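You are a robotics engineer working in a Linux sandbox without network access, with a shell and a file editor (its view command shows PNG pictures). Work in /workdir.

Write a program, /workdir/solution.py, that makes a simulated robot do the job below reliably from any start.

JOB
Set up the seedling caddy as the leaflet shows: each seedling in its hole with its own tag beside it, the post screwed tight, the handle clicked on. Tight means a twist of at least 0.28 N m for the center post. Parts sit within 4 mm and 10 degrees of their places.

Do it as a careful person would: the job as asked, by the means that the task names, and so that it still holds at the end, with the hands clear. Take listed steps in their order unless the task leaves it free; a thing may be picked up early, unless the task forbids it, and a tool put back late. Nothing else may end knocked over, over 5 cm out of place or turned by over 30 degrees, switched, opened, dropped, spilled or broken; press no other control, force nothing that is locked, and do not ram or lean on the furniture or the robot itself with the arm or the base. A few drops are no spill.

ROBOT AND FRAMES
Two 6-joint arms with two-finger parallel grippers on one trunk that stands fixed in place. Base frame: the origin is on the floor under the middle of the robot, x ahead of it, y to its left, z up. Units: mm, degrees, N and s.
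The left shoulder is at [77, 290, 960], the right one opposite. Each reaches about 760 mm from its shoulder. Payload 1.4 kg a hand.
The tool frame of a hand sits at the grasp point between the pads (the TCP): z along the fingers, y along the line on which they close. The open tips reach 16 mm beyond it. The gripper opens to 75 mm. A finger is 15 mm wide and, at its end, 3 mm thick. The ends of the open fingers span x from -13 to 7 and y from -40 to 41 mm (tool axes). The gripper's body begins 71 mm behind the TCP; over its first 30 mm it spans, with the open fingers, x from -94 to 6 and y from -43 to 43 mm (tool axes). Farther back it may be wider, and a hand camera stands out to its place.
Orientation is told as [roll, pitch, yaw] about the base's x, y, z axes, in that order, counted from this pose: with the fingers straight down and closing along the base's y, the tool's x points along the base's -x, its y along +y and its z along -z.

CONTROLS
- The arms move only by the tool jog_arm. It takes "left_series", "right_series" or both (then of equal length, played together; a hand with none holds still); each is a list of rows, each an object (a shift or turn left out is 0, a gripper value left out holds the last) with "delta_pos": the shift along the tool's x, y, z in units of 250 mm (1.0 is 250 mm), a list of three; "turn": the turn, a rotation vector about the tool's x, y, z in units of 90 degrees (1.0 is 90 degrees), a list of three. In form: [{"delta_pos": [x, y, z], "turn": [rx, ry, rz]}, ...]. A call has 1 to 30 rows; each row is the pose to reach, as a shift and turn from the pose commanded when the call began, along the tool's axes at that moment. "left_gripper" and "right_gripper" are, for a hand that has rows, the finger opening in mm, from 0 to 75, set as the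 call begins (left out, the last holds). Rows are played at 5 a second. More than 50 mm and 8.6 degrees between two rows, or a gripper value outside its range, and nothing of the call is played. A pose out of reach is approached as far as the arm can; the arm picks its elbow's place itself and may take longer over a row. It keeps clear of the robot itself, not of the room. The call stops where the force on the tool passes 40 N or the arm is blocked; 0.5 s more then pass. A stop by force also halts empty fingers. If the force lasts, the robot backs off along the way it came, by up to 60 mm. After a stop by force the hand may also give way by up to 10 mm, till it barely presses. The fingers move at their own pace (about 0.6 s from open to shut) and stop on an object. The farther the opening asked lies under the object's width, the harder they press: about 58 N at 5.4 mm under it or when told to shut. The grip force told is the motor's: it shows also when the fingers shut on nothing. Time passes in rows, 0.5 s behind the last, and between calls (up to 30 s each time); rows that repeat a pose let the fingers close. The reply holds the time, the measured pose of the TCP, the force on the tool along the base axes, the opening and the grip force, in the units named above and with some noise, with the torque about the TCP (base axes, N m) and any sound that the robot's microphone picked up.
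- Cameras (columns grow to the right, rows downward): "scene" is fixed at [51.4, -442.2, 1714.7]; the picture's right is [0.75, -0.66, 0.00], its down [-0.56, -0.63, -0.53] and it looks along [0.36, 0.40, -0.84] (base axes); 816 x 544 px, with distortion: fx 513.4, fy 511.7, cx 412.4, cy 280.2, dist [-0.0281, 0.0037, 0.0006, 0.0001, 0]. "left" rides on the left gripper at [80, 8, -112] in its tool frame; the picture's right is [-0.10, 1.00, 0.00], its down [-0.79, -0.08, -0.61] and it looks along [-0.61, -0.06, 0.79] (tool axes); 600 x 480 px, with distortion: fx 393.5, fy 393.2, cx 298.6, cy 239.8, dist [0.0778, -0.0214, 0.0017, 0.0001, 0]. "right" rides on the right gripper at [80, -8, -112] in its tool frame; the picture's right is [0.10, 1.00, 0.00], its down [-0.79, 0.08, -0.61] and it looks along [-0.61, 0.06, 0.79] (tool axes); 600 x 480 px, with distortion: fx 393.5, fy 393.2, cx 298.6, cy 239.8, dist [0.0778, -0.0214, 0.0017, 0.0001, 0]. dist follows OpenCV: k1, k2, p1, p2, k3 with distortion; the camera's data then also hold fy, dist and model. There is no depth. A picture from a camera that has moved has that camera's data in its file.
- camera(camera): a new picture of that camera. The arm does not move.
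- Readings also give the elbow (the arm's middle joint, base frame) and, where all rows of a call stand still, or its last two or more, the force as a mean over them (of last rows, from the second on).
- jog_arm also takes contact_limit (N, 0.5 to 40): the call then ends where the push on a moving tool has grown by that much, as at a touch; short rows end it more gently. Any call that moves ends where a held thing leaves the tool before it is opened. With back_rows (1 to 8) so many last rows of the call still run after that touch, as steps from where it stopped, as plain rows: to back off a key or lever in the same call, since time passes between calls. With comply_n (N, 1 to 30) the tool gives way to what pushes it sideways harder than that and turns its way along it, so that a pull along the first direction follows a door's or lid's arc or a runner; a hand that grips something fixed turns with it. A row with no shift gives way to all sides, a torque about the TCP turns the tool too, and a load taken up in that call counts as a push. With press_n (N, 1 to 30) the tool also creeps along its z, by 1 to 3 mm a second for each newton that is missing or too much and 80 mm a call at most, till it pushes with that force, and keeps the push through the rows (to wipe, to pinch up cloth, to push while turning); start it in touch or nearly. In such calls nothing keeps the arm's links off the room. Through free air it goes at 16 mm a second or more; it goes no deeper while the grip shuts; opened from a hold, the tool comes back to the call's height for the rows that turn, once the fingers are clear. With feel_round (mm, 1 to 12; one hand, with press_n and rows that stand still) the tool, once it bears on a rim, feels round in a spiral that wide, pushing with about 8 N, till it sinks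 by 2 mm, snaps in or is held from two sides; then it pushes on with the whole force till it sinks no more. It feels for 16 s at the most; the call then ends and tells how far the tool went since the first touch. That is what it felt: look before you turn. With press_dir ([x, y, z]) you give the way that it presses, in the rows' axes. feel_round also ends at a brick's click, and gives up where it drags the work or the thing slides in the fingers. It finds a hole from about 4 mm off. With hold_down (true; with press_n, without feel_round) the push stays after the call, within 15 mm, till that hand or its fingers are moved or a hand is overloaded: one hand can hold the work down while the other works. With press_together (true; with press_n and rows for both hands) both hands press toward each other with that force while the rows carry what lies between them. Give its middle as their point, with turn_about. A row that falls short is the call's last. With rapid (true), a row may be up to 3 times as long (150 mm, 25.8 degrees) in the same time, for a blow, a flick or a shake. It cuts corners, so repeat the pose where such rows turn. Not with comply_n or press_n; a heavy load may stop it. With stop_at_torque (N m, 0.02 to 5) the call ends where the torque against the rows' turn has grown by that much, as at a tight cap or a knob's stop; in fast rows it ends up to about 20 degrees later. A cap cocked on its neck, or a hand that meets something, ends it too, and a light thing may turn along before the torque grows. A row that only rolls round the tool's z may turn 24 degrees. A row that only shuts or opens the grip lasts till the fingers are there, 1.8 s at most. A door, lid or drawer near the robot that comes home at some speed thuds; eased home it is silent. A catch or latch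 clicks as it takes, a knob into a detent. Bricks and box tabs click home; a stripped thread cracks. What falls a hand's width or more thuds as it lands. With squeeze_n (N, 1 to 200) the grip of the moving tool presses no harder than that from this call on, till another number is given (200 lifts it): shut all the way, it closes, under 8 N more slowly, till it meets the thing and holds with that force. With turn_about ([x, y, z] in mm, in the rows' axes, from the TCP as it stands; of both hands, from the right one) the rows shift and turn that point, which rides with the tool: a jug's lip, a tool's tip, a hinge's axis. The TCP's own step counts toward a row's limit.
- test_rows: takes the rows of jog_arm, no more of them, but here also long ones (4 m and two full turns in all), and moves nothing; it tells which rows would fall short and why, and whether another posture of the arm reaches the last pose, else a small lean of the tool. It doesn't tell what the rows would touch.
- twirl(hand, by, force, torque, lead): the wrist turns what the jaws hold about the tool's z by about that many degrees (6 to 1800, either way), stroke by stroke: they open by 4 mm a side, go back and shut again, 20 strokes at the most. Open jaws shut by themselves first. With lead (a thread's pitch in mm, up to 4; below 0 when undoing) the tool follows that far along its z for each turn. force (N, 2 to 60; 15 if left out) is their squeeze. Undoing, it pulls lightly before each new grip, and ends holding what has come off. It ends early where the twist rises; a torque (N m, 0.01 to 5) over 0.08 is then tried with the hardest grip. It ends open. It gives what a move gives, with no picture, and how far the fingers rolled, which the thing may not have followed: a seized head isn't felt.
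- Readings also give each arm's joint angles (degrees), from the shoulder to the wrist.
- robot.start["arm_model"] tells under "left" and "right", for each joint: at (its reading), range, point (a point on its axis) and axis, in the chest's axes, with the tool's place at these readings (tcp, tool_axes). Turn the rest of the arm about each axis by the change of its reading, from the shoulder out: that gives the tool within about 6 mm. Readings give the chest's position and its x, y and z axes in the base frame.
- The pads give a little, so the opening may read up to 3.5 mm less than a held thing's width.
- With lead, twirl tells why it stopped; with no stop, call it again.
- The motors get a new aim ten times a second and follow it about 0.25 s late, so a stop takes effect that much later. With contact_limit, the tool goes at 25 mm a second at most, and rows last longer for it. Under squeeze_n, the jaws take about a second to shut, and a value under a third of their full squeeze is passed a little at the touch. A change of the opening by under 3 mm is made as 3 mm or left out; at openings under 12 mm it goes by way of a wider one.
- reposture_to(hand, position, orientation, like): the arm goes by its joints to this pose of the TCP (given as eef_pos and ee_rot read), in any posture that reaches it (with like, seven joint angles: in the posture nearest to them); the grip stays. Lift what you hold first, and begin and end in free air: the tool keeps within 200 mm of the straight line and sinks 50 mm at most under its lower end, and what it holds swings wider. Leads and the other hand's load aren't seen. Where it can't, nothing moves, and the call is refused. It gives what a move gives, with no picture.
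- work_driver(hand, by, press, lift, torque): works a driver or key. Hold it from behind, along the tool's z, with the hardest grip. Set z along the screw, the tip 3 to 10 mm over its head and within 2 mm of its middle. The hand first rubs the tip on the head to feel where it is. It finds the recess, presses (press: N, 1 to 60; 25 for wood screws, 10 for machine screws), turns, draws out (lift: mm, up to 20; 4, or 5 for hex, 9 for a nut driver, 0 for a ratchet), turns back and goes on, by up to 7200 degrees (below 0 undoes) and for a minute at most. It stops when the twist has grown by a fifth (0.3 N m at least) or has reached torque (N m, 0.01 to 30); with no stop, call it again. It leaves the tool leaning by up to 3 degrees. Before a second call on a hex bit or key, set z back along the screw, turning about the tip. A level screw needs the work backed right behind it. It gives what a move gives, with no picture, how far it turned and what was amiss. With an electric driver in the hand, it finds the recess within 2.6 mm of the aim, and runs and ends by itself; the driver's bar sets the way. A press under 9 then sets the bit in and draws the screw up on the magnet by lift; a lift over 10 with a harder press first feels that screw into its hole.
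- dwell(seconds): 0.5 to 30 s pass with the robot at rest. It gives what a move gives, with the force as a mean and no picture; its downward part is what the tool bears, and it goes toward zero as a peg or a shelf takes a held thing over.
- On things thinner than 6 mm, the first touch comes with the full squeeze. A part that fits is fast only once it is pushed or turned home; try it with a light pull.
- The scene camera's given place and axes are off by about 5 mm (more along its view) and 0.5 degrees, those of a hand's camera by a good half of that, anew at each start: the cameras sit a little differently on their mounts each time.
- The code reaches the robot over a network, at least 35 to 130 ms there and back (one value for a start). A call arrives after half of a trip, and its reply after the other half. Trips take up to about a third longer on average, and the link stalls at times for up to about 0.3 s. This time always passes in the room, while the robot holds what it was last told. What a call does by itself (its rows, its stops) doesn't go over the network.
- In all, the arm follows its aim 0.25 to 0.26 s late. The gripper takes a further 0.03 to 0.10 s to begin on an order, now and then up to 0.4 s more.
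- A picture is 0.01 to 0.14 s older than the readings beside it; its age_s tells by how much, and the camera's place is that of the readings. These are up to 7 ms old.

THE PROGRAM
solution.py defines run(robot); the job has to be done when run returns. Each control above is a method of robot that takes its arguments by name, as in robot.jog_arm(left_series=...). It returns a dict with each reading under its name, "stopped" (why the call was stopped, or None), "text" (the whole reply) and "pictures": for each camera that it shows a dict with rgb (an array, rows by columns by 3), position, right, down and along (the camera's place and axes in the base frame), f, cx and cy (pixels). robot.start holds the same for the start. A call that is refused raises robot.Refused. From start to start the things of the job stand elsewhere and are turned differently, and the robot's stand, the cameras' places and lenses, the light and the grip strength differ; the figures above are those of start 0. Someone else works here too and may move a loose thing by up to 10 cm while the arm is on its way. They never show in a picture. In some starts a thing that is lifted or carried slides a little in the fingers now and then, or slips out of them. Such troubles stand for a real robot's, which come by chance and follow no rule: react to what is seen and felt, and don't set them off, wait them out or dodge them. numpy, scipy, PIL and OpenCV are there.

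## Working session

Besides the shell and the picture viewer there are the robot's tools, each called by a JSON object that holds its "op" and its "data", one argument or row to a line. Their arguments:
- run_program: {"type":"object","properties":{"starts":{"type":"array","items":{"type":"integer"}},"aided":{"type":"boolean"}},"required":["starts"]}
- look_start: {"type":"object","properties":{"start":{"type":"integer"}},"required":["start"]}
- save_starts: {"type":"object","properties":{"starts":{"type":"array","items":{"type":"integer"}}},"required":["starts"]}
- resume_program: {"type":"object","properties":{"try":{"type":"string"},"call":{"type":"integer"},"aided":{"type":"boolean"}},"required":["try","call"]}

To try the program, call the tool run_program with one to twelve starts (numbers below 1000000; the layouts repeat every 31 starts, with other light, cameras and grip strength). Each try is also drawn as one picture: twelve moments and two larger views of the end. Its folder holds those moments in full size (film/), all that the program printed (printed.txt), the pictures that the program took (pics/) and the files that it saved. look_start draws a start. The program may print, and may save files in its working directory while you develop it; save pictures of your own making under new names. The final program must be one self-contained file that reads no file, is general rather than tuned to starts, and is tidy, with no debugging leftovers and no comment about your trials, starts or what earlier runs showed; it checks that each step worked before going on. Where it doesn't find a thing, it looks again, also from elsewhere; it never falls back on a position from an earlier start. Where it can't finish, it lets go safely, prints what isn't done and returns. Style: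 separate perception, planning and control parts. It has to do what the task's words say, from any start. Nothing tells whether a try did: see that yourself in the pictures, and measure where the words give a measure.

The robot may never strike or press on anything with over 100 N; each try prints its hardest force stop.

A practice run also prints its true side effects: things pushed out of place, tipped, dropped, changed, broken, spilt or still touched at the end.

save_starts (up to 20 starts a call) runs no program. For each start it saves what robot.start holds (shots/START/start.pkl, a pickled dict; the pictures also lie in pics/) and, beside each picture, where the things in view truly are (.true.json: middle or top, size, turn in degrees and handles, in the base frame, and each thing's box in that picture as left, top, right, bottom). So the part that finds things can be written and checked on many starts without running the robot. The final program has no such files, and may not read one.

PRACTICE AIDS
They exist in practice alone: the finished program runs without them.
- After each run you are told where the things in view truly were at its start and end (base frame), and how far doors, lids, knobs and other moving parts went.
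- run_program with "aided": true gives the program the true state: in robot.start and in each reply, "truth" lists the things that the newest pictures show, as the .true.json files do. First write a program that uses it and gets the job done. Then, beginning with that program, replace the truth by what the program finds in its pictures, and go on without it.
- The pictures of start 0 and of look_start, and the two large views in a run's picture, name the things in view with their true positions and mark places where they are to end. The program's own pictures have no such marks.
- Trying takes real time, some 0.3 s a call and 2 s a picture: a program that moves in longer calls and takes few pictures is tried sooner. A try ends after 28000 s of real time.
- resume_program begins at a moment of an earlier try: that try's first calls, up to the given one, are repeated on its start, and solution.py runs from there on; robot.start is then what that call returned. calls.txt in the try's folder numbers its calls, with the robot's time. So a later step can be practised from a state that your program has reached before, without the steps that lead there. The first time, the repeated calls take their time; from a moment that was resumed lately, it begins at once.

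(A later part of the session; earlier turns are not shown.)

```bash
cd /workdir/dev && cat src/10_basics* src/20_shapes* src/30_kinematics*
```

```text
"""Sets up the seedling caddy: plate, seedlings, tags, center post, carry handle.

The file has five parts: the shapes of the things, the arms' kinematics, perception, planning and
control. The job at the end puts them together. Units are mm, degrees, N and s; poses are 4 x 4 matrices.
"""
import functools
import itertools
from dataclasses import dataclass, field

import cv2
import numpy as np
from scipy.spatial import ConvexHull
from scipy.spatial.transform import Rotation

X, Y, Z = np.eye(3)


def rot(axis, degrees):
    """Rotation matrix about a unit axis; an array of angles gives a stack of matrices."""
    return turn(np.multiply.outer(degrees, axis))


def turn(vector):
    """Rotation matrix (or stack) for a rotation vector in degrees."""
    vector = np.asarray(vector, float)
    flat = Rotation.from_rotvec(vector.reshape(-1, 3), degrees=True).as_matrix()
    return flat.reshape(vector.shape[:-1] + (3, 3))


def turn_of(matrix):
    """Rotation vector in degrees of a rotation matrix or pose."""
    flat = Rotation.from_matrix(matrix[..., :3, :3].reshape(-1, 3, 3)).as_rotvec(degrees=True)
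    return flat.reshape(matrix.shape[:-2] + (3,))


def pose(place=(0, 0, 0), axes=np.eye(3)):
    place, axes = np.asarray(place, float), np.asarray(axes, float)
    out = np.zeros(np.broadcast_shapes(place.shape[:-1], axes.shape[:-2]) + (4, 4))
    out[..., :3, :3], out[..., :3, 3], out[..., 3, 3] = axes, place, 1
    return out


def inverse(frame):
    back = np.swapaxes(frame[..., :3, :3], -1, -2)
    return pose(-(back @ frame[..., :3, 3:])[..., 0], back)


def carry(frame, points):
    """Points (n x 3, or one) given in a frame, told in the frame's parent."""
    points = np.asarray(points, float)
    if points.ndim == 1:
        return frame[..., :3, :3] @ points + frame[..., :3, 3]
    return points @ np.swapaxes(frame[..., :3, :3], -1, -2) + frame[..., None, :3, 3]


def shifted(frame, shift):
    return pose(shift) @ frame


def nudged(frame, change):
    """The frame shifted by change[:3] and turned about its own origin by change[3:], in parent axes."""
    change = np.asarray(change, float)
    return pose(frame[..., :3, 3] + change[..., :3], turn(change[..., 3:]) @ frame[..., :3, :3])


def change_between(start, end):
    """The inverse of nudged."""
    turned = end[..., :3, :3] @ np.swapaxes(start[..., :3, :3], -1, -2)
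    return np.concatenate([end[..., :3, 3] - start[..., :3, 3], turn_of(turned)], -1)


def length(vectors):
    return np.linalg.norm(vectors, axis=-1)


def unit(vectors):
    return vectors / np.maximum(length(vectors), 1e-12)[..., None]


def angle_between(first, second):
    return np.degrees(np.arccos(np.clip(np.sum(unit(first) * unit(second), -1), -1, 1)))


def heading(vector):
    return np.degrees(np.arctan2(vector[..., 1], vector[..., 0]))


def wrapped(degrees, period=360):
    return (degrees + period / 2) % period - period / 2


def spread_of(shift, angle):
    """Covariance of a pose change from deviations in mm and degrees, one or three of each."""
    return np.diag(np.concatenate([np.broadcast_to(shift, 3), np.broadcast_to(angle, 3)]) ** 2.0)


class Trouble(Exception):
    """A step could not be done."""


# ---------------------------------------------------------------------------------------------------
# Shapes: the things, the bench and the hand, each as convex solids in a frame of its own
# ---------------------------------------------------------------------------------------------------

BOARD_TOP, TABLE_TOP = 750.0, 740.0
TRAY_FLOOR, PLATE_SEAT, STUD_TIP = 4.0, 30.0, 59.5
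HUB_TOP, SOCKET_TOP, HOLDER_TOP, HANDLE_TOP = 18.0, 12.0, 18.0, 37.0
POST_GRIP, POST_SHOULDER, POST_TOP = 82.0, 94.0, 106.0
FINGERTIP = 15.0
KINDS = ("mustard", "collard", "kohlrabi")
# The leaflet's view from above: each hole's place on the plate and its seedling, far row first.
LEAFLET = {(43, 80): "mustard", (43, 0): "collard", (43, -80): "kohlrabi",
           (-43, 80): "collard", (-43, 0): "kohlrabi", (-43, -80): "mustard"}
SOCKETS = {(85 * np.sign(x), y): kind for (x, y), kind in LEAFLET.items()}
TAG_HOLDERS = [(x, y) for x in (-155, -105) for y in (-190, -275, -360)]
FINGERS_DOWN = np.diag([-1.0, 1.0, -1.0])
ASKEW = spread_of((8, 8, 4), 10)


def ring(radius, height, count=32):
    angles = (np.arange(count) + 0.5) * 2 * np.pi / count
    return np.column_stack([radius * np.cos(angles), radius * np.sin(angles), np.full(count, height)])


def lathe(*profile, count=32):
    return np.vstack([ring(radius, height, count) for radius, height in profile])


def rounded(half_x, half_y, radius, height):
    """The corners of a rectangle with rounded corners, anticlockwise."""
    angles = np.radians(np.add.outer([0, 90, 180, 270], np.linspace(0, 90, 6)).ravel())
    centres = np.repeat([[1, 1], [-1, 1], [-1, -1], [1, -1]], 6, 0) * [half_x - radius, half_y - radius]
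    return np.column_stack([centres + radius * np.column_stack([np.cos(angles), np.sin(angles)]),
                            np.full(24, height)])


def box(*spans):
    return np.array(list(itertools.product(*spans)), float)


class Solid:
    """A convex piece. With a colour, its outline is looked for in pictures; a soft one hides nothing."""

    def __init__(self, corners, colour=None, soft=False):
        self.corners, self.colour, self.soft = corners, colour, soft
        self.hull = ConvexHull(corners)
        self.planes = np.unique(self.hull.equations.round(4), axis=0)
        self.centre = (corners.min(0) + corners.max(0)) / 2
        self.radius = length(corners - self.centre).max()

    def surface(self, spacing):
        """Evenly strewn points of the surface, each followed by its normal."""
        triangles = self.corners[self.hull.simplices]
        areas = length(np.cross(triangles[:, 1] - triangles[:, 0], triangles[:, 2] - triangles[:, 0])) / 2
        count = max(8, int(areas.sum() / spacing ** 2))
        chosen = np.searchsorted(np.cumsum(areas), (np.arange(count) + 0.5) * areas.sum() / count)
        shares = np.random.default_rng(0).dirichlet(np.ones(3), count)
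        return np.hstack([np.einsum("nk,nkd->nd", shares, triangles[chosen]), self.hull.equations[chosen, :3]])

    def skin(self, spacing):
        """Points on the edges and faces, for clearance tests."""
        ends = self.corners[self.hull.simplices[:, [[0, 1], [1, 2], [2, 0]]]].reshape(-1, 2, 3)
        lines = [np.linspace(a, b, int(length(b - a) / spacing) + 2) for a, b in ends]
        points = np.vstack([self.corners, *lines, self.surface(spacing)[:, :3]])
        first = np.unique(np.floor(points / spacing), axis=0, return_index=True)[1]
        return points[np.sort(first)]


def crease(loop, spacing, hole=False, facing=0, at=(0, 0)):
    """Samples on the edge of a level face: point, way out of the face, and when they count.

    With facing 1 they count only where the way out leads toward the camera, with -1 only elsewhere.
    """
    steps = np.roll(loop, -1, 0) - loop
    marks = np.concatenate([[0], np.cumsum(length(steps))])
    along = np.arange(spacing / 2, marks[-1], spacing)
    index = np.searchsorted(marks, along) - 1
    points = loop[index] + unit(steps[index]) * (along - marks[index])[:, None] + (*at, 0)
    return np.column_stack([points, np.cross(unit(steps[index]), -Z if hole else Z), np.full(len(points), facing)])


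@dataclass
class Patch:
    """Points with normals at which a colour should show (sign 1) or should not (sign -1)."""
    colour: str
    spots: np.ndarray
    weight: float = 1.0
    sign: int = 1
    rimmed: bool = False


def level(points):
    return np.hstack([points, np.tile(Z, (len(points), 1))])


def painted(solids, spacing):
    return Patch(solids[0].colour, np.vstack([solid.surface(spacing) for solid in solids]), rimmed=True)


@dataclass
class Rest:
    """A way to lie on a level support, how the thing looks then, a point by which a search begins, and the leeway."""
    tilt: float
    patches: list
    key: tuple
    key_colour: str
    spread: np.ndarray
    steady: bool = True


def hand_axes(azimuth, tilt, roll=0.0):
    """Fingers down, then leaned so that they point toward the azimuth with the camera low."""
    return rot(Z, azimuth) @ rot(Y, -np.asarray(tilt, float)) @ rot(X, roll) @ FINGERS_DOWN


def grips(axes, centre, depth):
    """Tool poses whose fingertips reach so far past a point between the pads."""
    return pose(centre - axes[..., 2] * (FINGERTIP - depth), axes).reshape(-1, 4, 4)


def grid(*ranges):
    return [values.ravel() for values in np.meshgrid(*ranges, indexing="ij")]


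@dataclass(eq=False)
class Shape:
    name: str
    solids: list
    rests: list = field(default_factory=list)
    creases: dict = field(default_factory=dict)
    period: float = 180.0
    grasps: np.ndarray = None
    width: float = 0.0
    gap: float = 8.0
    squeeze: float = 200.0
    give: float = 0.0
    leeway: float = 1.2
    kind_colours: tuple = ()
    kind_spots: np.ndarray = None

    def __post_init__(self):
        self.corners = np.vstack([solid.corners for solid in self.solids if not solid.soft])
        self.centre = (self.corners.min(0) + self.corners.max(0)) / 2
        self.radius = length(self.corners - self.centre).max()

    @property
    def opening(self):
        return self.width + 2 * self.gap

    def skin(self):
        return np.vstack([solid.skin(min(12.0, self.radius / 7)) for solid in self.solids])

    def resting(self, tilt, yaws):
        """Poses on the plane z = 0 with the middle over the origin."""
        axes = rot(Z, yaws) @ rot(Y, -tilt)
        lowest = (self.corners @ rot(Y, -tilt)[2]).min()
        return pose(-(axes @ self.centre) * (1, 1, 0) - lowest * Z, axes)


def tray_shape():
    """Origin: on the board, under the stud."""
    pan = Solid(np.vstack([rounded(97, 121, 12, 0), rounded(97.6, 121.5, 12, 25.1)]))
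    stud = Solid(lathe((3.8, 25.4), (3.8, STUD_TIP - 1), (3.2, STUD_TIP), count=16), "steel")
    patches = [Patch("green", level(crease(rounded(83, 107, 12, 20), 25)[:, :3])),
               Patch("green", level(crease(rounded(116, 140, 12, 20), 25)[:, :3]), sign=-1)]
    rest = Rest(0, patches, (0, 0, 20), "green", spread_of((40, 40, 0.3), (0.05, 0.05, 8)))
    creases = {"green": crease(rounded(97.85, 121.75, 12, 25.1), 4, facing=-1),
               "rim": crease(rounded(97.4, 121.3, 12, 25.1), 4, facing=1)}
    return Shape("tray", [pan, stud], [rest], creases)


def plate_shape():
    """Origin: the middle of the top face."""
    outline = rounded(98, 122, 12.3, 0)
    solids = [Solid(np.vstack([outline, outline - 4 * Z])), Solid(lathe((12.1, 0), (12.1, HUB_TOP), count=16)),
              Solid(box((-93, 93), (-117, 117), (-11, -4)), soft=True)]
    solids += [Solid(box((-4.6, 4.6), (-9.2, 9.2), (0, SOCKET_TOP)) + (*at, 0)) for at in SOCKETS]
    creases = [crease(outline, 5), crease(ring(12.1, HUB_TOP), 3, facing=1)]
    creases += [crease(ring(22.55, 0, 64), 4, hole=True, at=at) for at in LEAFLET]
    creases += [crease(rounded(2.05, 6.55, 0.1, SOCKET_TOP), 2.5, hole=True, at=at) for at in SOCKETS]
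    around = np.vstack([ring(31, 0, 10) + (*at, 0) for at in LEAFLET])
    within = np.vstack([ring(15, -2, 7) + (*at, 0) for at in LEAFLET])
    patches = [Patch("pale", level(around)), Patch("pale", level(within), sign=-1),
               Patch("pale", level(crease(rounded(91, 115, 12, 0), 35)[:, :3]), 0.4),
               Patch("pale", level(crease(rounded(106, 130, 12, -4), 35)[:, :3]), 0.4, sign=-1)]
    azimuths, tilts = grid(np.arange(0, 360, 10), np.arange(-10, 46, 5))
    heights = 4 + 7 * np.abs(np.sin(np.radians(tilts))) + 7 * np.cos(np.radians(tilts))
    grasps = grips(hand_axes(azimuths, tilts), np.outer(heights, Z), 7)
    plate = Shape("plate", solids, [Rest(0, patches, (0, 0, 0), "any", spread_of((20, 20, 3), (3, 3, 8)))], {"pale": np.vstack(creases)}, 180, grasps, 24.2)
    plate.corners = np.vstack([plate.corners, solids[2].corners])
    return plate


def cup_shape():
    """Origin: the middle of the bottom."""
    body = Solid(lathe((17.5, 0), (25.2, 47)), "pale")
    plant = Solid(lathe((4, 47), (22, 72), (18, 88), count=10), soft=True)
    creases = [crease(ring(22.5, 47, 64), 2.5, hole=True), crease(ring(25.3, 47, 64), 4, facing=1)]
    leaves = np.vstack([ring(1, 56, 2), ring(4, 66, 4), ring(10, 74, 6), ring(12, 81, 6)])
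    foliage = Patch("leaf", np.hstack([leaves, 0 * leaves]), 0.5)
    soil = Patch("soil", level(np.vstack([ring(18, 45, 12), ring(10, 45, 6)])))
    standing = [soil, foliage, Patch("soil", level(np.vstack([ring(25, 47, 14), ring(29, 44, 14)])), sign=-1),
                Patch("pale", level(ring(24, 47, 16)), 0.5)]
    lying = [painted([body], 8), foliage, Patch("leaf", body.surface(14), 0.3, sign=-1)]
    rests = [Rest(0, standing, (0, 0, 45), "soil", spread_of((8, 8, 0.5), 0.7)), Rest(80.6, lying, (0, 0, 74), "leaf", ASKEW)]
    grasps = grips(hand_axes(*grid(np.arange(0, 360, 15), np.arange(-10, 121, 5))), 44 * Z, 9)
    return Shape("seedling", [body, plant], rests, {"pale": np.vstack(creases)}, 0, grasps, width=50.4, gap=6.0,
                 squeeze=5.0, give=0.07, leeway=3.0, kind_colours=("lime", "sage", "purple"), kind_spots=leaves)


def tag_shape():
    """Origin: the end of the stem; the face looks along x."""
    outline = rounded(19, 11, 4, 0)[:, [2, 0, 1]] + 45 * Z
    head = Solid(np.vstack([outline - 1.5 * X, outline + 1.5 * X]), "tag")
    stem = Solid(np.vstack([box((-1.5, 1.5), (-3, 3), (0,)), box((-1.5, 1.5), (-6, 6), (7, 35))]), "tag")
    rests = [Rest(tilt, [painted([head, stem], 3.5)], (0, 0, 45), "tag", spread_of((8, 8, 1), (2.5, 2.5, 8)), False) for tilt in (0, 90)]
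    grasps = grips(hand_axes(*grid([0, 180], np.arange(-30, 126, 5))), 47 * Z, 9)
    return Shape("tag", [head, stem], rests, grasps=grasps, width=38.0, gap=6.0, squeeze=25.0,
                 kind_colours=("yellow", "blue", "purple"), kind_spots=box((0,), (-15, -8, 0, 8, 15), (37, 53)))


def post_shape():
    """Origin: the mouth of the threaded bore."""
    shaft = Solid(lathe((9, 0), (9, 72)), "green")
    head = Solid(lathe((9, 70), (13.2, 74), (13.2, POST_SHOULDER)), "green")
    spigot = Solid(lathe((6, POST_SHOULDER), (6, POST_TOP - 1.2), (4.8, POST_TOP)), "green")
    solids = [shaft, head, spigot]
    rests = [Rest(tilt, [painted(solids, 6)], (0, 0, 50), "green", ASKEW, tilt > 0) for tilt in (87, 0)]
    grasps = grips(hand_axes(*grid(np.arange(0, 360, 15), np.arange(-115, 116, 5))), POST_GRIP * Z, 6)
    return Shape("post", solids, rests, period=0, grasps=grasps, width=25.5)


def handle_shape():
    """Origin: the mouth of the socket; the bar runs along y."""
    bar = Solid(lathe((6.5, -40), (9, -37), (9, 37), (6.5, 40))[:, [0, 2, 1]] + 28 * Z, "red")
    socket = Solid(lathe((12, 0), (12, 16), (9, 26)), "red")
    rests = [Rest(tilt, [painted([bar, socket], 5)], (0, 0, 28), "red", ASKEW, tilt > 0) for tilt in (104, 0)]
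    ends, rounds, leans = grid([90, -90], np.arange(-130, 131, 5), [-20, -10, 0, 10, 20, 30])
    axes = rot(Y, rounds) @ hand_axes(ends, leans)
    grasps = grips(axes, np.outer(24 * np.sign(ends), Y) + 28 * Z, 3)
    return Shape("handle", [bar, socket], rests, grasps=grasps, width=18.0, gap=6.0)


def bench_shape():
    """The board with its tag holders and peg, the table, and room for what else stands there. Origin: the tray's."""
    board = box((-195, 155), (-430, 430), (TABLE_TOP - BOARD_TOP, 0))
    table = box((-400, 600), (-1200, 900), (-200, TABLE_TOP - BOARD_TOP))
    peg = lathe((4, 0), (4, 13), count=8) + (-145, 210, 0)
    holders = [box((-5, 5), (-9.5, 9.5), (0, HOLDER_TOP)) + (*at, 0) for at in TAG_HOLDERS]
    leaflet = np.vstack([box((180, 500), (-350, 185), (-10,)), box((285, 500), (-350, 185), (265,))])
    neighbours = box((20, 600), (-1200, -660), (-10, 220))
    return Shape("bench", [Solid(corners) for corners in (board, table, peg, *holders, leaflet, neighbours)])


TRAY, PLATE, CUP, TAG, POST, HANDLE = (tray_shape(), plate_shape(), cup_shape(), tag_shape(), post_shape(),
                                       handle_shape())
BENCH = bench_shape()
LEAFLET_FACE = np.array([(x, y, z) for x, z in ((190, -10), (295, 260)) for y in (-345, 180)], float)
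TRUNK = Shape("trunk", [Solid(box((-200, 170), (-440, 440), (745, 860))),
                        *(Solid(lathe((70, 845), (70, 1000), count=12) + (60, y, 0)) for y in (-300, 300))])

# One finger in the tool's frame, with y counted from its pad.
FINGER_EDGE = np.array([(6.7, 24.8, -55.2), (6.4, 7.3, -12.7), (6.3, 2.65, 13.9), (6.3, 0, 14.9), (-7, 0, 14.6),
                        (-35.8, 0, -25.1)])
FINGER = [Solid(np.vstack([box((-7, 6.4), (0, 2.7), (FINGERTIP,)), box((-27, 6.4), (0, 7.3), (-12.7,))])),
          Solid(np.vstack([box((-27, 6.4), (0, 7.3), (-12.7,)), box((-60, 6.7), (0, 24.8), (-55.2, -71))]))]
PALM = [Solid(box((-94, 6), (-43, 43), (-101, -71))), Solid(lathe((40, -200), (40, -101), count=12) - 44 * X),
        Solid(box((0, 70), (-10, 10), (-135, -108)))]
CAMERA_SKIN = np.vstack([ring(21 * np.cos(rise), 21 * np.sin(rise), 9) for rise in np.radians([-70, -35, 0, 35, 70])])
FINGER_SKIN = np.vstack([FINGER[0].corners, FINGER[0].skin(5), FINGER[1].skin(9)])
PALM_SKIN = np.vstack([np.vstack([solid.corners, solid.skin(16)]) for solid in PALM])


def on_both_fingers(points, opening):
    outer = points + opening / 2 * Y
    return np.stack([outer, outer * (1, -1, 1)])


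def hand_skin(side, opening):
    return np.vstack([*on_both_fingers(FINGER_SKIN, opening), PALM_SKIN, CAMERA_SKIN + (80, 8 * side, -112)])


# ---------------------------------------------------------------------------------------------------
# Kinematics: six joints an arm; side is 1 for the left arm and -1 for the right
# ---------------------------------------------------------------------------------------------------

SIDES = {"left": 1, "right": -1}
LOWEST = np.array([-148, -88, 22, -88, 2, -118.0])
HIGHEST = np.array([173, 118, 175, 88, 178, 118.0])
UPPER_ARM, FOREARM, WRIST_DROP = 264.0, np.array([245.0, 0, 60.0]), 74.0
WRIST_TO_TOOL = np.array([-44, 0, -166.3])


def shoulder(side):
    return np.array([60.0, 300.0 * side, 960.0])


def links(side, joints):
    """The frames of the six links and of the tool."""
    q = np.moveaxis(np.asarray(joints, float), -1, 0)
    steps = [pose(shoulder(side), rot(Z, -side * q[0])), pose(20 * X, rot(Y, q[1])),
             pose(UPPER_ARM * Z, rot(Y, q[2] - 90)), pose(FOREARM, rot(Y, q[3] - 90)),
             pose(-WRIST_DROP * Z, rot(X, side * (q[4] - 90))), pose(axes=rot(Z, side * q[5])),
             pose(WRIST_TO_TOOL, FINGERS_DOWN)]
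    return list(itertools.accumulate(steps, np.matmul))


def tool_at(side, joints):
    return links(side, joints)[-1]


def joints_for(side, frames):
    """Joint angles for tool poses. A pose out of reach gives a straight elbow, which is out of range."""
    wrist = carry(frames, WRIST_TO_TOOL) - shoulder(side)
    swing = heading(wrist)
    local = rot(Z, -swing) @ frames[..., :3, :3] @ FINGERS_DOWN
    pitch = np.arctan2(local[..., 0, 2], local[..., 2, 2])
    sway = np.degrees(np.arcsin(np.clip(-local[..., 1, 2], -1, 1)))
    roll = np.degrees(np.arctan2(local[..., 1, 0], local[..., 1, 1]))
    out = length(wrist[..., :2]) - 20 + WRIST_DROP * np.sin(pitch)
    up = wrist[..., 2] + WRIST_DROP * np.cos(pitch)
    span, fore = np.maximum(np.hypot(out, up), 1), length(FOREARM)
    bend = np.arccos(np.clip((span ** 2 - UPPER_ARM ** 2 - fore ** 2) / (2 * UPPER_ARM * fore), -1, 1))
    lift = np.degrees(np.arctan2(out, up) - np.arctan2(fore * np.sin(bend), UPPER_ARM + fore * np.cos(bend)))
    elbow = np.degrees(bend + np.arctan2(FOREARM[2], FOREARM[0]))
    return np.stack([-side * swing, lift, elbow, np.degrees(pitch) + 180 - lift - elbow, 90 + side * sway,
                     side * roll], -1)


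def room_left(joints):
    """Degrees to the nearest end of a joint's range."""
    return np.minimum(joints - LOWEST, HIGHEST - joints).min(-1)


def joint_axes(side, joints):
    """Each joint's axis and a point on it."""
    frames = np.stack(links(side, joints)[:6], -3)
    local = np.array([-side * Z, Y, Y, Y, side * X, side * Z])
    return np.einsum("...jab,jb->...ja", frames[..., :3, :3], local), frames[..., :3, 3]


def joint_torques(side, joints, point, force, torque=np.zeros(3)):
    """The joint torques (N m) that amount to a force at a point and a torque."""
    axes, pivots = joint_axes(side, joints)
    return np.sum(axes * (np.cross(np.asarray(point)[..., None, :] - pivots, force) / 1000 + torque), -1)
```

```bash
cd /workdir/dev && cat src/40_perception* src/45_calibration*
```

```text
# ---------------------------------------------------------------------------------------------------
# Perception: colours give a thing's rough pose, its edges the exact one
# ---------------------------------------------------------------------------------------------------

RAIL_ROW = 368
EDGE_NOISE = 0.9
THINNING = 0.5  # pixels by which blur eats into a dark, vivid thing


def step_up(values, edge, width=0.08):
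    return np.clip(0.5 + (values - edge) / (2 * width), 0, 1)


def colour_share(colour, rgb):
    """How much (0 to 1) pixels look like a colour, whatever the light."""
    if colour == "tag":
        return np.maximum.reduce([colour_share(name, rgb) for name in TAG.kind_colours])
    if colour == "leaf":
        return np.maximum.reduce([colour_share(name, rgb) for name in CUP.kind_colours])
    if colour == "vivid":
        return np.maximum.reduce([colour_share(name, rgb) for name in ("tag", "leaf", "red")])
    red, green, blue = np.moveaxis(np.log(np.maximum(rgb, 0) + 6), -1, 0)
    over_red, over_green = green - red, blue - green
    if colour == "green":
        return step_up(over_red, 0.11, 0.06) * step_up(-over_green, 0.05)
    if colour == "sage":
        return step_up(over_red, 0.11, 0.06) * step_up(-over_green, 0.05) * step_up(over_green, -0.72)
    if colour == "lime":
        return step_up(over_red, -0.02, 0.04) * step_up(-over_green, 0.72)
    if colour == "yellow":
        return step_up(over_red, -0.55) * step_up(-over_red, 0.02, 0.04) * step_up(-over_green, 0.95, 0.15)
    if colour == "blue":
        return step_up(over_red + over_green, -0.05, 0.3) * step_up(over_green, -0.25) * step_up(-red, -5.1) * step_up(over_red, -0.15)
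    if colour == "purple":
        return step_up(-over_red, 0.27) * step_up(over_green, -0.08)
    return step_up(-over_red, 0.72) * step_up(-over_green, -0.1)


def is_edge_of(colour, inner, outer):
    """Whether the colours just inside and just outside suit an edge of a face of this colour."""
    if colour == "pale":
        return (inner[..., 2] > 1.07 * outer[..., 2] + 2) & (colour_share("vivid", inner) < 0.5)
    if colour == "finger":
        return (outer.sum(-1) > 1.3 * inner.sum(-1)) & (inner.max(-1) < 125)
    if colour == "rim":
        return (inner[..., 1] > 1.07 * outer[..., 1]) & (colour_share("green", inner) > 0.5)
    if colour == "steel":
        return is_edge_of("green", outer, inner)
    if colour == "green":
        inside, outside = ((side[..., 1] + 6) / (np.maximum(side[..., 0], 0) + 6) for side in (inner, outer))
        return (inside > 1.02) & (inside > 1.12 * outside) & (outside < 1.15)
    inside = colour_share(colour, inner)
    return (inside > 0.45) & (colour_share(colour, outer) < inside - 0.4)


class View:
    """A hand camera's picture without its distortion, and the pose from which it was taken."""

    def __init__(self, picture):
        self.lens = np.array([[picture["f"], 0, picture["cx"]], [0, picture["fy"], picture["cy"]], [0, 0, 1]])
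        self.size = np.array(picture["rgb"].shape[1::-1])
        columns, rows = cv2.initUndistortRectifyMap(self.lens, np.array(picture["dist"], float), None, self.lens,
                                                    tuple(self.size), cv2.CV_32FC1)
        flat = cv2.remap(picture["rgb"].astype(np.float32), columns, rows, cv2.INTER_LANCZOS4,
                         borderMode=cv2.BORDER_REPLICATE)
        self.rgb = cv2.GaussianBlur(flat, (0, 0), 0.7)
        self.free = (columns > 2) & (columns < self.size[0] - 3) & (rows > 2) & (rows < RAIL_ROW)
        self.free[[0, 1, -1]] = self.free[:, [0, 1, -2, -1]] = False
        self.frame = np.eye(4)
        self.shares = {}

    @property
    def eye(self):
        return self.frame[:3, 3]

    def rays(self, points):
        return (points - self.eye) @ (self.frame[:3, :3] @ self.lens.T)

    def pixels(self, points):
        rays = self.rays(points)
        return np.where(rays[..., 2:] > 10, rays[..., :2] / np.maximum(rays[..., 2:], 10), -1e4)

    def pick(self, image, pixels):
        cells = np.clip(pixels + 0.5, 0, self.size - 1).astype(np.int32)
        return image[cells[..., 1], cells[..., 0]]

    def shows(self, points):
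        return self.pick(self.free, self.pixels(points))

    def covered(self, point_sets, margin=0):
        """The pixels within the outlines of convex sets of points."""
        mask = np.zeros(self.free.shape, np.uint8)
        for points in point_sets:
            pixels = self.pixels(points[self.rays(points)[:, 2] > 10])
            if len(pixels) > 2:
                cv2.fillConvexPoly(mask, cv2.convexHull(np.round(pixels * 8).astype(np.int32)), 1, shift=3)
        return cv2.dilate(mask, np.ones((2 * margin + 1,) * 2)) > 0

    def hide_fingers(self, tool, opening):
        self.free &= ~self.covered([carry(tool, corners) for solid in FINGER
                                    for corners in on_both_fingers(solid.corners, opening)], 3)

    def contrast(self):
        """The log of each pixel's blue against that of its surroundings."""
        blue, free = np.log(np.maximum(self.rgb[..., 2], 0) + 10), self.free.astype(np.float32)
        around = cv2.blur(cv2.blur(blue * free, (51, 51)), (51, 51))
        return blue - around / np.maximum(cv2.blur(cv2.blur(free, (51, 51)), (51, 51)), 1e-3)

    def share(self, colour):
        if colour not in self.shares:
            if colour == "any":
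                share = np.ones(self.free.shape)
            elif colour == "pale":
                share = step_up(self.contrast(), 0.02, 0.12) * (1 - self.share("vivid"))
            elif colour == "soil":
                share = step_up(-cv2.medianBlur(self.contrast(), 5), 0.2, 0.12)
                share = np.where(self.share("vivid") > 0.5, 0.4, share)
            else:
                share = colour_share(colour, self.rgb)
            self.shares[colour] = share.astype(np.float32)
        return self.shares[colour]


def blocked(eye, points, placed, beyond=False):
    """Which points lie behind one of the placed solids; with beyond, also those in front of one."""
    hit = np.zeros(len(points), bool)
    ways, distances = unit(points - eye), length(points - eye)
    for solid, frame in placed:
        near = np.flatnonzero(~hit & (length(np.cross(ways, carry(frame, solid.centre) - eye)) < solid.radius))
        if solid.soft or not near.size:
            continue
        heights = solid.planes[:, :3] @ carry(inverse(frame), eye) + solid.planes[:, 3] + (-0.6 if beyond else 0.3)
        rates = ways[near] @ frame[:3, :3] @ solid.planes[:, :3].T
        crossings = -heights / np.where(np.abs(rates) < 1e-9, 1e-9, rates)
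        enters = np.where(rates < 0, crossings, 0).max(1)
        leaves = np.where(rates >= 0, crossings, np.inf).min(1)
        hit[near] = (enters < leaves) & (beyond | (enters < distances[near] - 1))
    return hit


def perpendicular(vectors):
    return unit(np.stack([vectors[..., 1], -vectors[..., 0]], -1))


def outline_of(view, corners, spacing=4.0):
    """Points on the outline of a convex solid, and the outline's normals in the picture."""
    pixels = view.pixels(corners)
    if pixels.min() < -3000:
        return np.zeros((0, 3)), np.zeros((0, 2))
    order = cv2.convexHull(pixels.astype(np.float32), returnPoints=False)[:, 0]
    following = np.roll(order, -1)
    steps = pixels[following] - pixels[order]
    marks = np.concatenate([[0], np.cumsum(length(steps))])
    along = np.arange(spacing / 2, marks[-1], spacing)
    index = np.searchsorted(marks, along) - 1
    shares = ((along - marks[index]) / length(steps[index]))[:, None]
    return corners[order[index]] * (1 - shares) + corners[following[index]] * shares, perpendicular(steps[index])


def creases_of(view, creases, frame, own):
    """Points on the edges of a thing's level faces that it does not hide itself, and their normals."""
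    points, ways, up = carry(frame, creases[:, :3]), creases[:, 3:6] @ frame[:3, :3].T, frame[:3, 2]
    toward, pixels = unit(view.eye - points), view.pixels(points)
    normals = perpendicular(view.pixels(points + 0.1 * np.cross(up, ways)) - pixels)
    normals *= np.sign(np.sum(normals * (view.pixels(points + 0.1 * ways) - pixels), 1))[:, None]
    counts = (toward @ up > 0.2) & ((creases[:, 6] == 0) | (np.sum(toward * ways, 1) * creases[:, 6] > 0.03) & (up[2] > 0.6))
    counts &= ~blocked(view.eye, points + 0.3 * up, own)
    return points[counts], normals[counts]


def edges_of(view, shape, frame, placed):
    """The edges of a thing that should be in sight: points, their normals in the picture, and their colours."""
    own = [(solid, frame) for solid in shape.solids]
    parts = [(*creases_of(view, creases, frame, own), colour) for colour, creases in shape.creases.items()]
    for solid in shape.solids:
        if solid.colour and (solid.colour != "pale" or frame[2, 2] < 0.6):
            points, normals = outline_of(view, carry(frame, solid.corners))
            free = ~blocked(view.eye, points, [pair for pair in own if pair[0] is not solid and pair[0].colour], True)
            parts.append((points[free], normals[free], solid.colour))
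    points, normals = (np.vstack([part[column] for part in parts]) for column in (0, 1))
    colours = np.repeat([part[2] for part in parts], [len(part[0]) for part in parts])
    pixels = view.pixels(points)
    seen = view.pick(view.free, pixels + normals) & view.pick(view.free, pixels - 2 * normals)
    seen &= (colours != "pale") | (view.pick(view.share("vivid"), pixels - 2 * normals) < 0.5)
    seen[seen] = ~blocked(view.eye, points[seen], placed)
    return points[seen], normals[seen], colours[seen]


def finger_edges(view, tool, opening):
    counts = (14, 10, 1, 4, 16)
    runs = [np.linspace(start, end, count + 2)[1:-1] for start, end, count in zip(FINGER_EDGE, FINGER_EDGE[1:], counts)]
    ahead = np.vstack(runs) + 0.01 * np.repeat(np.diff(FINGER_EDGE, axis=0), counts, 0)
    points, ahead = (carry(tool, on_both_fingers(row, opening).reshape(-1, 3)) for row in (np.vstack(runs), ahead))
    normals = perpendicular(view.pixels(ahead) - view.pixels(points)) * np.repeat([-1, 1], sum(counts))[:, None]
    seen = view.shows(points)
    return points[seen], normals[seen], np.full(seen.sum(), "finger")


def nearest_edges(view, pixels, normals, reach, colours):
    """How far along each normal a suitable edge lies, and whether there is one."""
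    offsets = np.arange(-np.ceil(reach.max()) - 2.5, np.ceil(reach.max()) + 2.6, 0.5)
    lines = pixels[:, None] + offsets[:, None] * normals[:, None]
    profiles = sum(cv2.remap(view.rgb, (lines + aside * perpendicular(normals)[:, None]).astype(np.float32), None,
                             cv2.INTER_LINEAR, borderMode=cv2.BORDER_REPLICATE) for aside in (-1.2, 0, 1.2)) / 3
    inner, outer, offsets = profiles[:, 3:-5], profiles[:, 5:-3], offsets[5:-5]
    # The cross product of two colours is blind to shadows.
    by_brightness = np.isin(colours, ("pale", "rim", "finger"))[:, None]
    slopes = np.where(by_brightness, length(inner - outer), length(np.cross(inner, outer)) / 25)
    before, here, after = slopes[:, :-2], slopes[:, 1:-1], slopes[:, 2:]
    suitable = (here >= before) & (here > after) & (here > 2.5) & (np.abs(offsets) <= reach[:, None])
    suitable &= view.pick(view.free, lines[:, 5:-5])
    for colour in set(colours):
        peaks = suitable & (colours == colour)[:, None]
        suitable[peaks] = is_edge_of(colour, profiles[:, 1:-9][peaks], profiles[:, 9:-1][peaks])
    merits = suitable * np.sqrt(here) * np.exp(-0.5 * (offsets / (0.8 * reach[:, None] + 0.01)) ** 2)
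    best = (np.arange(len(pixels)), merits.argmax(1))
    between = 0.25 * (before - after)[best] / np.minimum((before - 2 * here + after)[best], -1e-6)
    return offsets[best[1]] + np.clip(between, -0.25, 0.25), suitable[best]


@dataclass
class Fit:
    """A pose from edges, what the picture alone tells of it, and how many edge points were in sight and agreed."""
    frame: np.ndarray
    spread: np.ndarray
    information: np.ndarray
    pull: np.ndarray
    seen: int
    agreed: int

    @property
    def quality(self):
        return self.agreed / max(self.seen, 1)

    @property
    def holds(self):
        return self.agreed >= 16 and self.quality > 0.6


def fit_edges(view, edges, expected, spread, start, widest):
    """Moves a pose, within its expected spread, till the edges that `edges` gives for it meet those of the picture."""
    frame, stiffness = expected if start is None else start, np.linalg.inv(spread)
    fit = Fit(expected, spread, np.zeros((6, 6)), np.zeros(6), 0, 0)
    for limit in [*np.geomspace(widest, 2, int(2.5 * np.log(widest))), 2]:
        points, normals, colours = edges(frame)
        if len(points) < 8:
            break
        pixels, arms = view.pixels(points), points - frame[:3, 3]
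        slopes = np.column_stack([np.sum((view.pixels(points + 0.1 * way) - pixels) * normals, 1) * 10
                                  for way in (X, Y, Z)])
        slopes = np.hstack([slopes, np.radians(np.cross(arms, slopes))])
        reach = np.clip(3 * np.sqrt(np.einsum("ni,ij,nj->n", slopes, spread, slopes)), 2, limit)
        reach[colours == "rim"] *= limit < 7
        offsets, found = nearest_edges(view, pixels, normals, reach, colours)
        offsets += THINNING * np.isin(colours, ("tag", "red"))
        drift, move = change_between(expected, frame), np.zeros(6)
        for scale in (limit / 2, limit / 3, max(limit / 5, 0.6)):
            weights = found / (1 + ((offsets - slopes @ move) / scale) ** 2) / max(EDGE_NOISE, scale / 2) ** 2
            information = slopes.T @ (slopes * weights[:, None])
            pull = slopes.T @ (weights * offsets)
            move = np.linalg.solve(information + stiffness, pull - stiffness @ drift)
        frame = nudged(frame, move)
        agreed = int(np.sum(found & (np.abs(offsets - slopes @ move) < 1.2)))
        fit = Fit(frame, np.linalg.inv(information + stiffness), information, pull - information @ move, len(points),
                  agreed)
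    return fit


def fit_shape(view, shape, placed, expected, spread, start=None, squash=np.eye(4)):
    return fit_edges(view, lambda frame: edges_of(view, shape, frame @ squash, placed), expected, spread, start,
                     50 if shape is TRAY else 12)


class Matcher:
    """Scores many poses of a shape by the colours at the places where its patches would show."""

    def __init__(self, view, explained=()):
        self.view, self.maps = view, {}
        self.open = view.free & ~view.covered(explained, 2)

    def votes(self, colour, points):
        if colour not in self.maps:
            self.maps[colour] = cv2.blur((2 * self.view.share(colour) - 1) * self.open, (3, 3))
        return self.view.pick(self.maps[colour], self.view.pixels(points))

    def score(self, patches, frames):
        """From -1 to 1; what is out of sight counts nothing."""
        total, weight = 0.0, 0.0
        for patch in patches:
            points = carry(frames, patch.spots[:, :3])
            normals = patch.spots[:, 3:] @ np.swapaxes(frames[:, :3, :3], 1, 2)
            facing = np.sum(normals * unit(self.view.eye - frames[:, None, :3, 3]), -1)
            areas = np.maximum(facing, 0) + ~patch.spots[:, 3:].any(1)
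            parts = [(patch.sign, points, areas)]
            if patch.rimmed:
                margin = 0.018 * length(self.view.eye - frames[:, None, :3, 3])[..., None]
                parts.append((-1, points + margin * normals, np.maximum(0.35 - np.abs(facing), 0)))
            for sign, places, shares in parts:
                mean = np.sum(self.votes(patch.colour, places) * shares, 1) / np.maximum(shares.sum(1), 0.5)
                total, weight = total + sign * patch.weight * mean, weight + patch.weight
        return total / weight

    def climb(self, patches, frame, spread, rounds=6):
        """The best pose near a first guess, and its score."""
        random, root = np.random.default_rng(1), np.linalg.cholesky(spread)
        for scale in np.geomspace(1, 0.15, rounds):
            changes = np.vstack([np.zeros(6), scale * random.normal(size=(90, 6)) @ root.T])
            scores = self.score(patches, nudged(frame, changes))
            frame = nudged(frame, changes[np.argsort(-scores)[:5]].mean(0))
        return frame, self.score(patches, frame[None])[0]

    def search(self, shape, rest, places, count):
        """The best poses of a shape that rests on one of the places, well apart from each other."""
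        round_from_above = rest.tilt == 0 and shape.period == 0
        yaws = np.zeros(1) if round_from_above else np.arange(0, 360 if rest.tilt else shape.period, 12.0)
        poses = shape.resting(rest.tilt, yaws)
        keys = carry(poses, np.array(rest.key, float))
        places = places[self.votes(rest.key_colour, places + keys[0, 2] * Z) > 0.2]
        if not len(places):
            return []
        poses[:, :2, 3] -= keys[:, :2]
        frames = (pose(places)[:, None] @ poses).reshape(-1, 4, 4)
        sparse = [Patch(p.colour, p.spots[::max(1, len(p.spots) // 60)], p.weight, p.sign, p.rimmed) for p in rest.patches]
        scores = np.concatenate([self.score(sparse, frames[i:i + 2000]) for i in range(0, len(frames), 2000)])
        found, middles = [], carry(frames, shape.centre)
        while len(found) < count and scores.max() > 0.12:
            best = scores.argmax()
            found.append(self.climb(rest.patches, frames[best], spread_of((4, 4, 2), (2, 2, 7))))
            scores[(length(middles - middles[best]) < 0.7 * shape.radius) & (frames[:, :3, 2] @ frames[best, :3, 2] > 0)] = -1
        return found


def kind_votes(view, shape, frame, placed):
    """How much of each kind's colour shows on a tag or a plant."""
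    points = carry(frame, shape.kind_spots)
    points = points[view.shows(points) & ~blocked(view.eye, points, placed)]
    votes = np.array([view.pick(view.share(colour), view.pixels(points)).sum() for colour in shape.kind_colours])
    return votes / len(shape.kind_spots)


@dataclass
class Stance:
    """An arm's joints as read and as commanded, and its opening."""
    side: int
    read: np.ndarray
    command: np.ndarray
    opening: float


def camera_mount(side):
    return pose((80, 8 * side, -111.5), rot(Z, 5.6 * side) @ rot(Y, -37.73) @ rot(Z, 90))


class Calibration:
    """A Kalman filter over what the readings leave open.

    For each arm it holds the joints' offsets and their sag, the pose of the shoulder, the camera's seat, and a small
    rest that fades as the hand moves on. The poses of the two landmarks, tray and plate, follow.
    """
    PLAY = np.array([0.15, 0.01, 0.005, 0.03, 0.06, 0.03])
    ARM_MEAN = [0] * 6 + [0, 1.4, 0.3, 4.9, 7, 0] + [0, 0, -3.8, 0, -1, 0] + [0] * 12
    ARM_SPREAD = ([1, 1, 1, 3, 2, 2.5] + [0.01, 0.3, 0.2, 0.6, 1, 0.01] + [13, 4, 4, 0.15, 0.2, 0.01]
                  + [2.5, 2.5, 3, 0.2, 0.2, 0.2] + [0.35] * 3 + [0.08] * 3)
    OFFSET, SAG, SHOULDER, SEAT, REST = np.split(np.arange(30), 5)
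    LANDMARKS = {TRAY: np.arange(60, 66), PLATE: np.arange(66, 72)}
    FIT_SPREAD = spread_of(0.15, 0.06)

    def __init__(self):
        self.state = np.array(2 * self.ARM_MEAN + [0] * 12, float)
        self.spread = np.diag(np.square(2 * self.ARM_SPREAD + [1] * 12))
        self.origins = {}
        self.last_place = {1: np.zeros(3), -1: np.zeros(3)}

    def part(self, side, which, state=None):
        return (self.state if state is None else state)[..., which + 30 * (side < 0)]

    def stand(self, side, state=None):
        """How the whole arm is displaced."""
        return nudged(pose(shoulder(side)), self.part(side, self.SHOULDER, state)) @ pose(-shoulder(side))

    def joint_errors(self, side, joints, lag=0.0, state=None):
        """True joint angles less their readings; lag is the reading less the command."""
        levers = joint_torques(side, joints, carry(tool_at(side, joints), np.array([-44.0, 0, -110])), -Z)
        sag = self.part(side, self.SAG, state) * levers
        return self.part(side, self.OFFSET, state) + sag + self.PLAY * np.tanh(lag / 0.15) + 0.04 * lag

    def tool(self, stance, state=None):
        joints = stance.read + self.joint_errors(stance.side, stance.read, stance.read - stance.command, state)
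        return nudged(self.stand(stance.side, state) @ tool_at(stance.side, joints), self.part(stance.side, self.REST, state))

    def camera(self, stance, state=None):
        return self.tool(stance, state) @ nudged(camera_mount(stance.side), self.part(stance.side, self.SEAT, state))

    def readings_for(self, side, frames):
        """What the joints must read for the tool to be truly at these poses."""
        joints = joints_for(side, inverse(self.stand(side)) @ nudged(frames, -self.part(side, self.REST)))
        return joints - self.joint_errors(side, joints - self.part(side, self.OFFSET))

    def landmark(self, shape, state=None):
        return nudged(self.origins[shape], (self.state if state is None else state)[..., self.LANDMARKS[shape]])

    def place_landmark(self, shape, frame, spread):
        """Forgets where a landmark was, and begins anew from this pose."""
        index = self.LANDMARKS[shape]
        self.origins[shape] = frame
        self.state[index] = self.spread[index] = self.spread[:, index] = 0
        self.spread[np.ix_(index, index)] = spread

    def loosen(self, shape, spread):
        """Allows for a landmark having been pushed."""
        self.spread[np.ix_(self.LANDMARKS[shape], self.LANDMARKS[shape])] += spread

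    def arrive(self, stance):
        """Lets the rest fade by how far the hand has come since its last picture."""
        place = tool_at(stance.side, stance.read)[:3, 3]
        kept = np.exp(-(length(place - self.last_place[stance.side]) + 10) / 150)
        self.last_place[stance.side] = place
        rest = self.REST + 30 * (stance.side < 0)
        fade = np.ones(len(self.state))
        fade[rest] = kept
        self.state, self.spread = self.state * fade, self.spread * np.outer(fade, fade)
        self.spread[np.ix_(rest, rest)] += (1 - kept ** 2) * np.diag(np.square(self.ARM_SPREAD[-6:]))

    def appearance(self, view, stance, landmark, state):
        """Where a landmark would seem to be from the view's assumed pose, and how that changes with the state."""
        states = state + 0.01 * np.vstack([np.zeros(len(state)), np.eye(len(state))])
        frames = view.frame @ inverse(self.camera(stance, states)) @ landmark(states)
        return frames[0], change_between(frames[0], frames[1:]).T / 0.01

    def expect(self, view, stance, landmark):
        """A landmark's pose and its spread, as the view should show it. Landmark maps a state to a pose."""
        frame, slopes = self.appearance(view, stance, landmark, self.state)
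        return frame, slopes @ self.spread @ slopes.T + self.FIT_SPREAD

    def absorb(self, view, stance, landmark, fit):
        """Takes in a landmark's fit, and corrects the view's pose."""
        softening = np.linalg.inv(np.eye(6) + fit.information @ self.FIT_SPREAD)
        information, pull, state = softening @ fit.information, softening @ fit.pull, self.state
        for _ in range(3):
            frame, slopes = self.appearance(view, stance, landmark, state)
            gap = change_between(fit.frame, frame) + slopes @ (self.state - state)
            gain = self.spread @ slopes.T @ np.linalg.inv(np.eye(6) + information @ slopes @ self.spread @ slopes.T)
            state = self.state + gain @ (pull - information @ gap)
        spread = self.spread - gain @ information @ slopes @ self.spread
        self.state, self.spread = state, (spread + spread.T) / 2
        view.frame = self.camera(stance)
```

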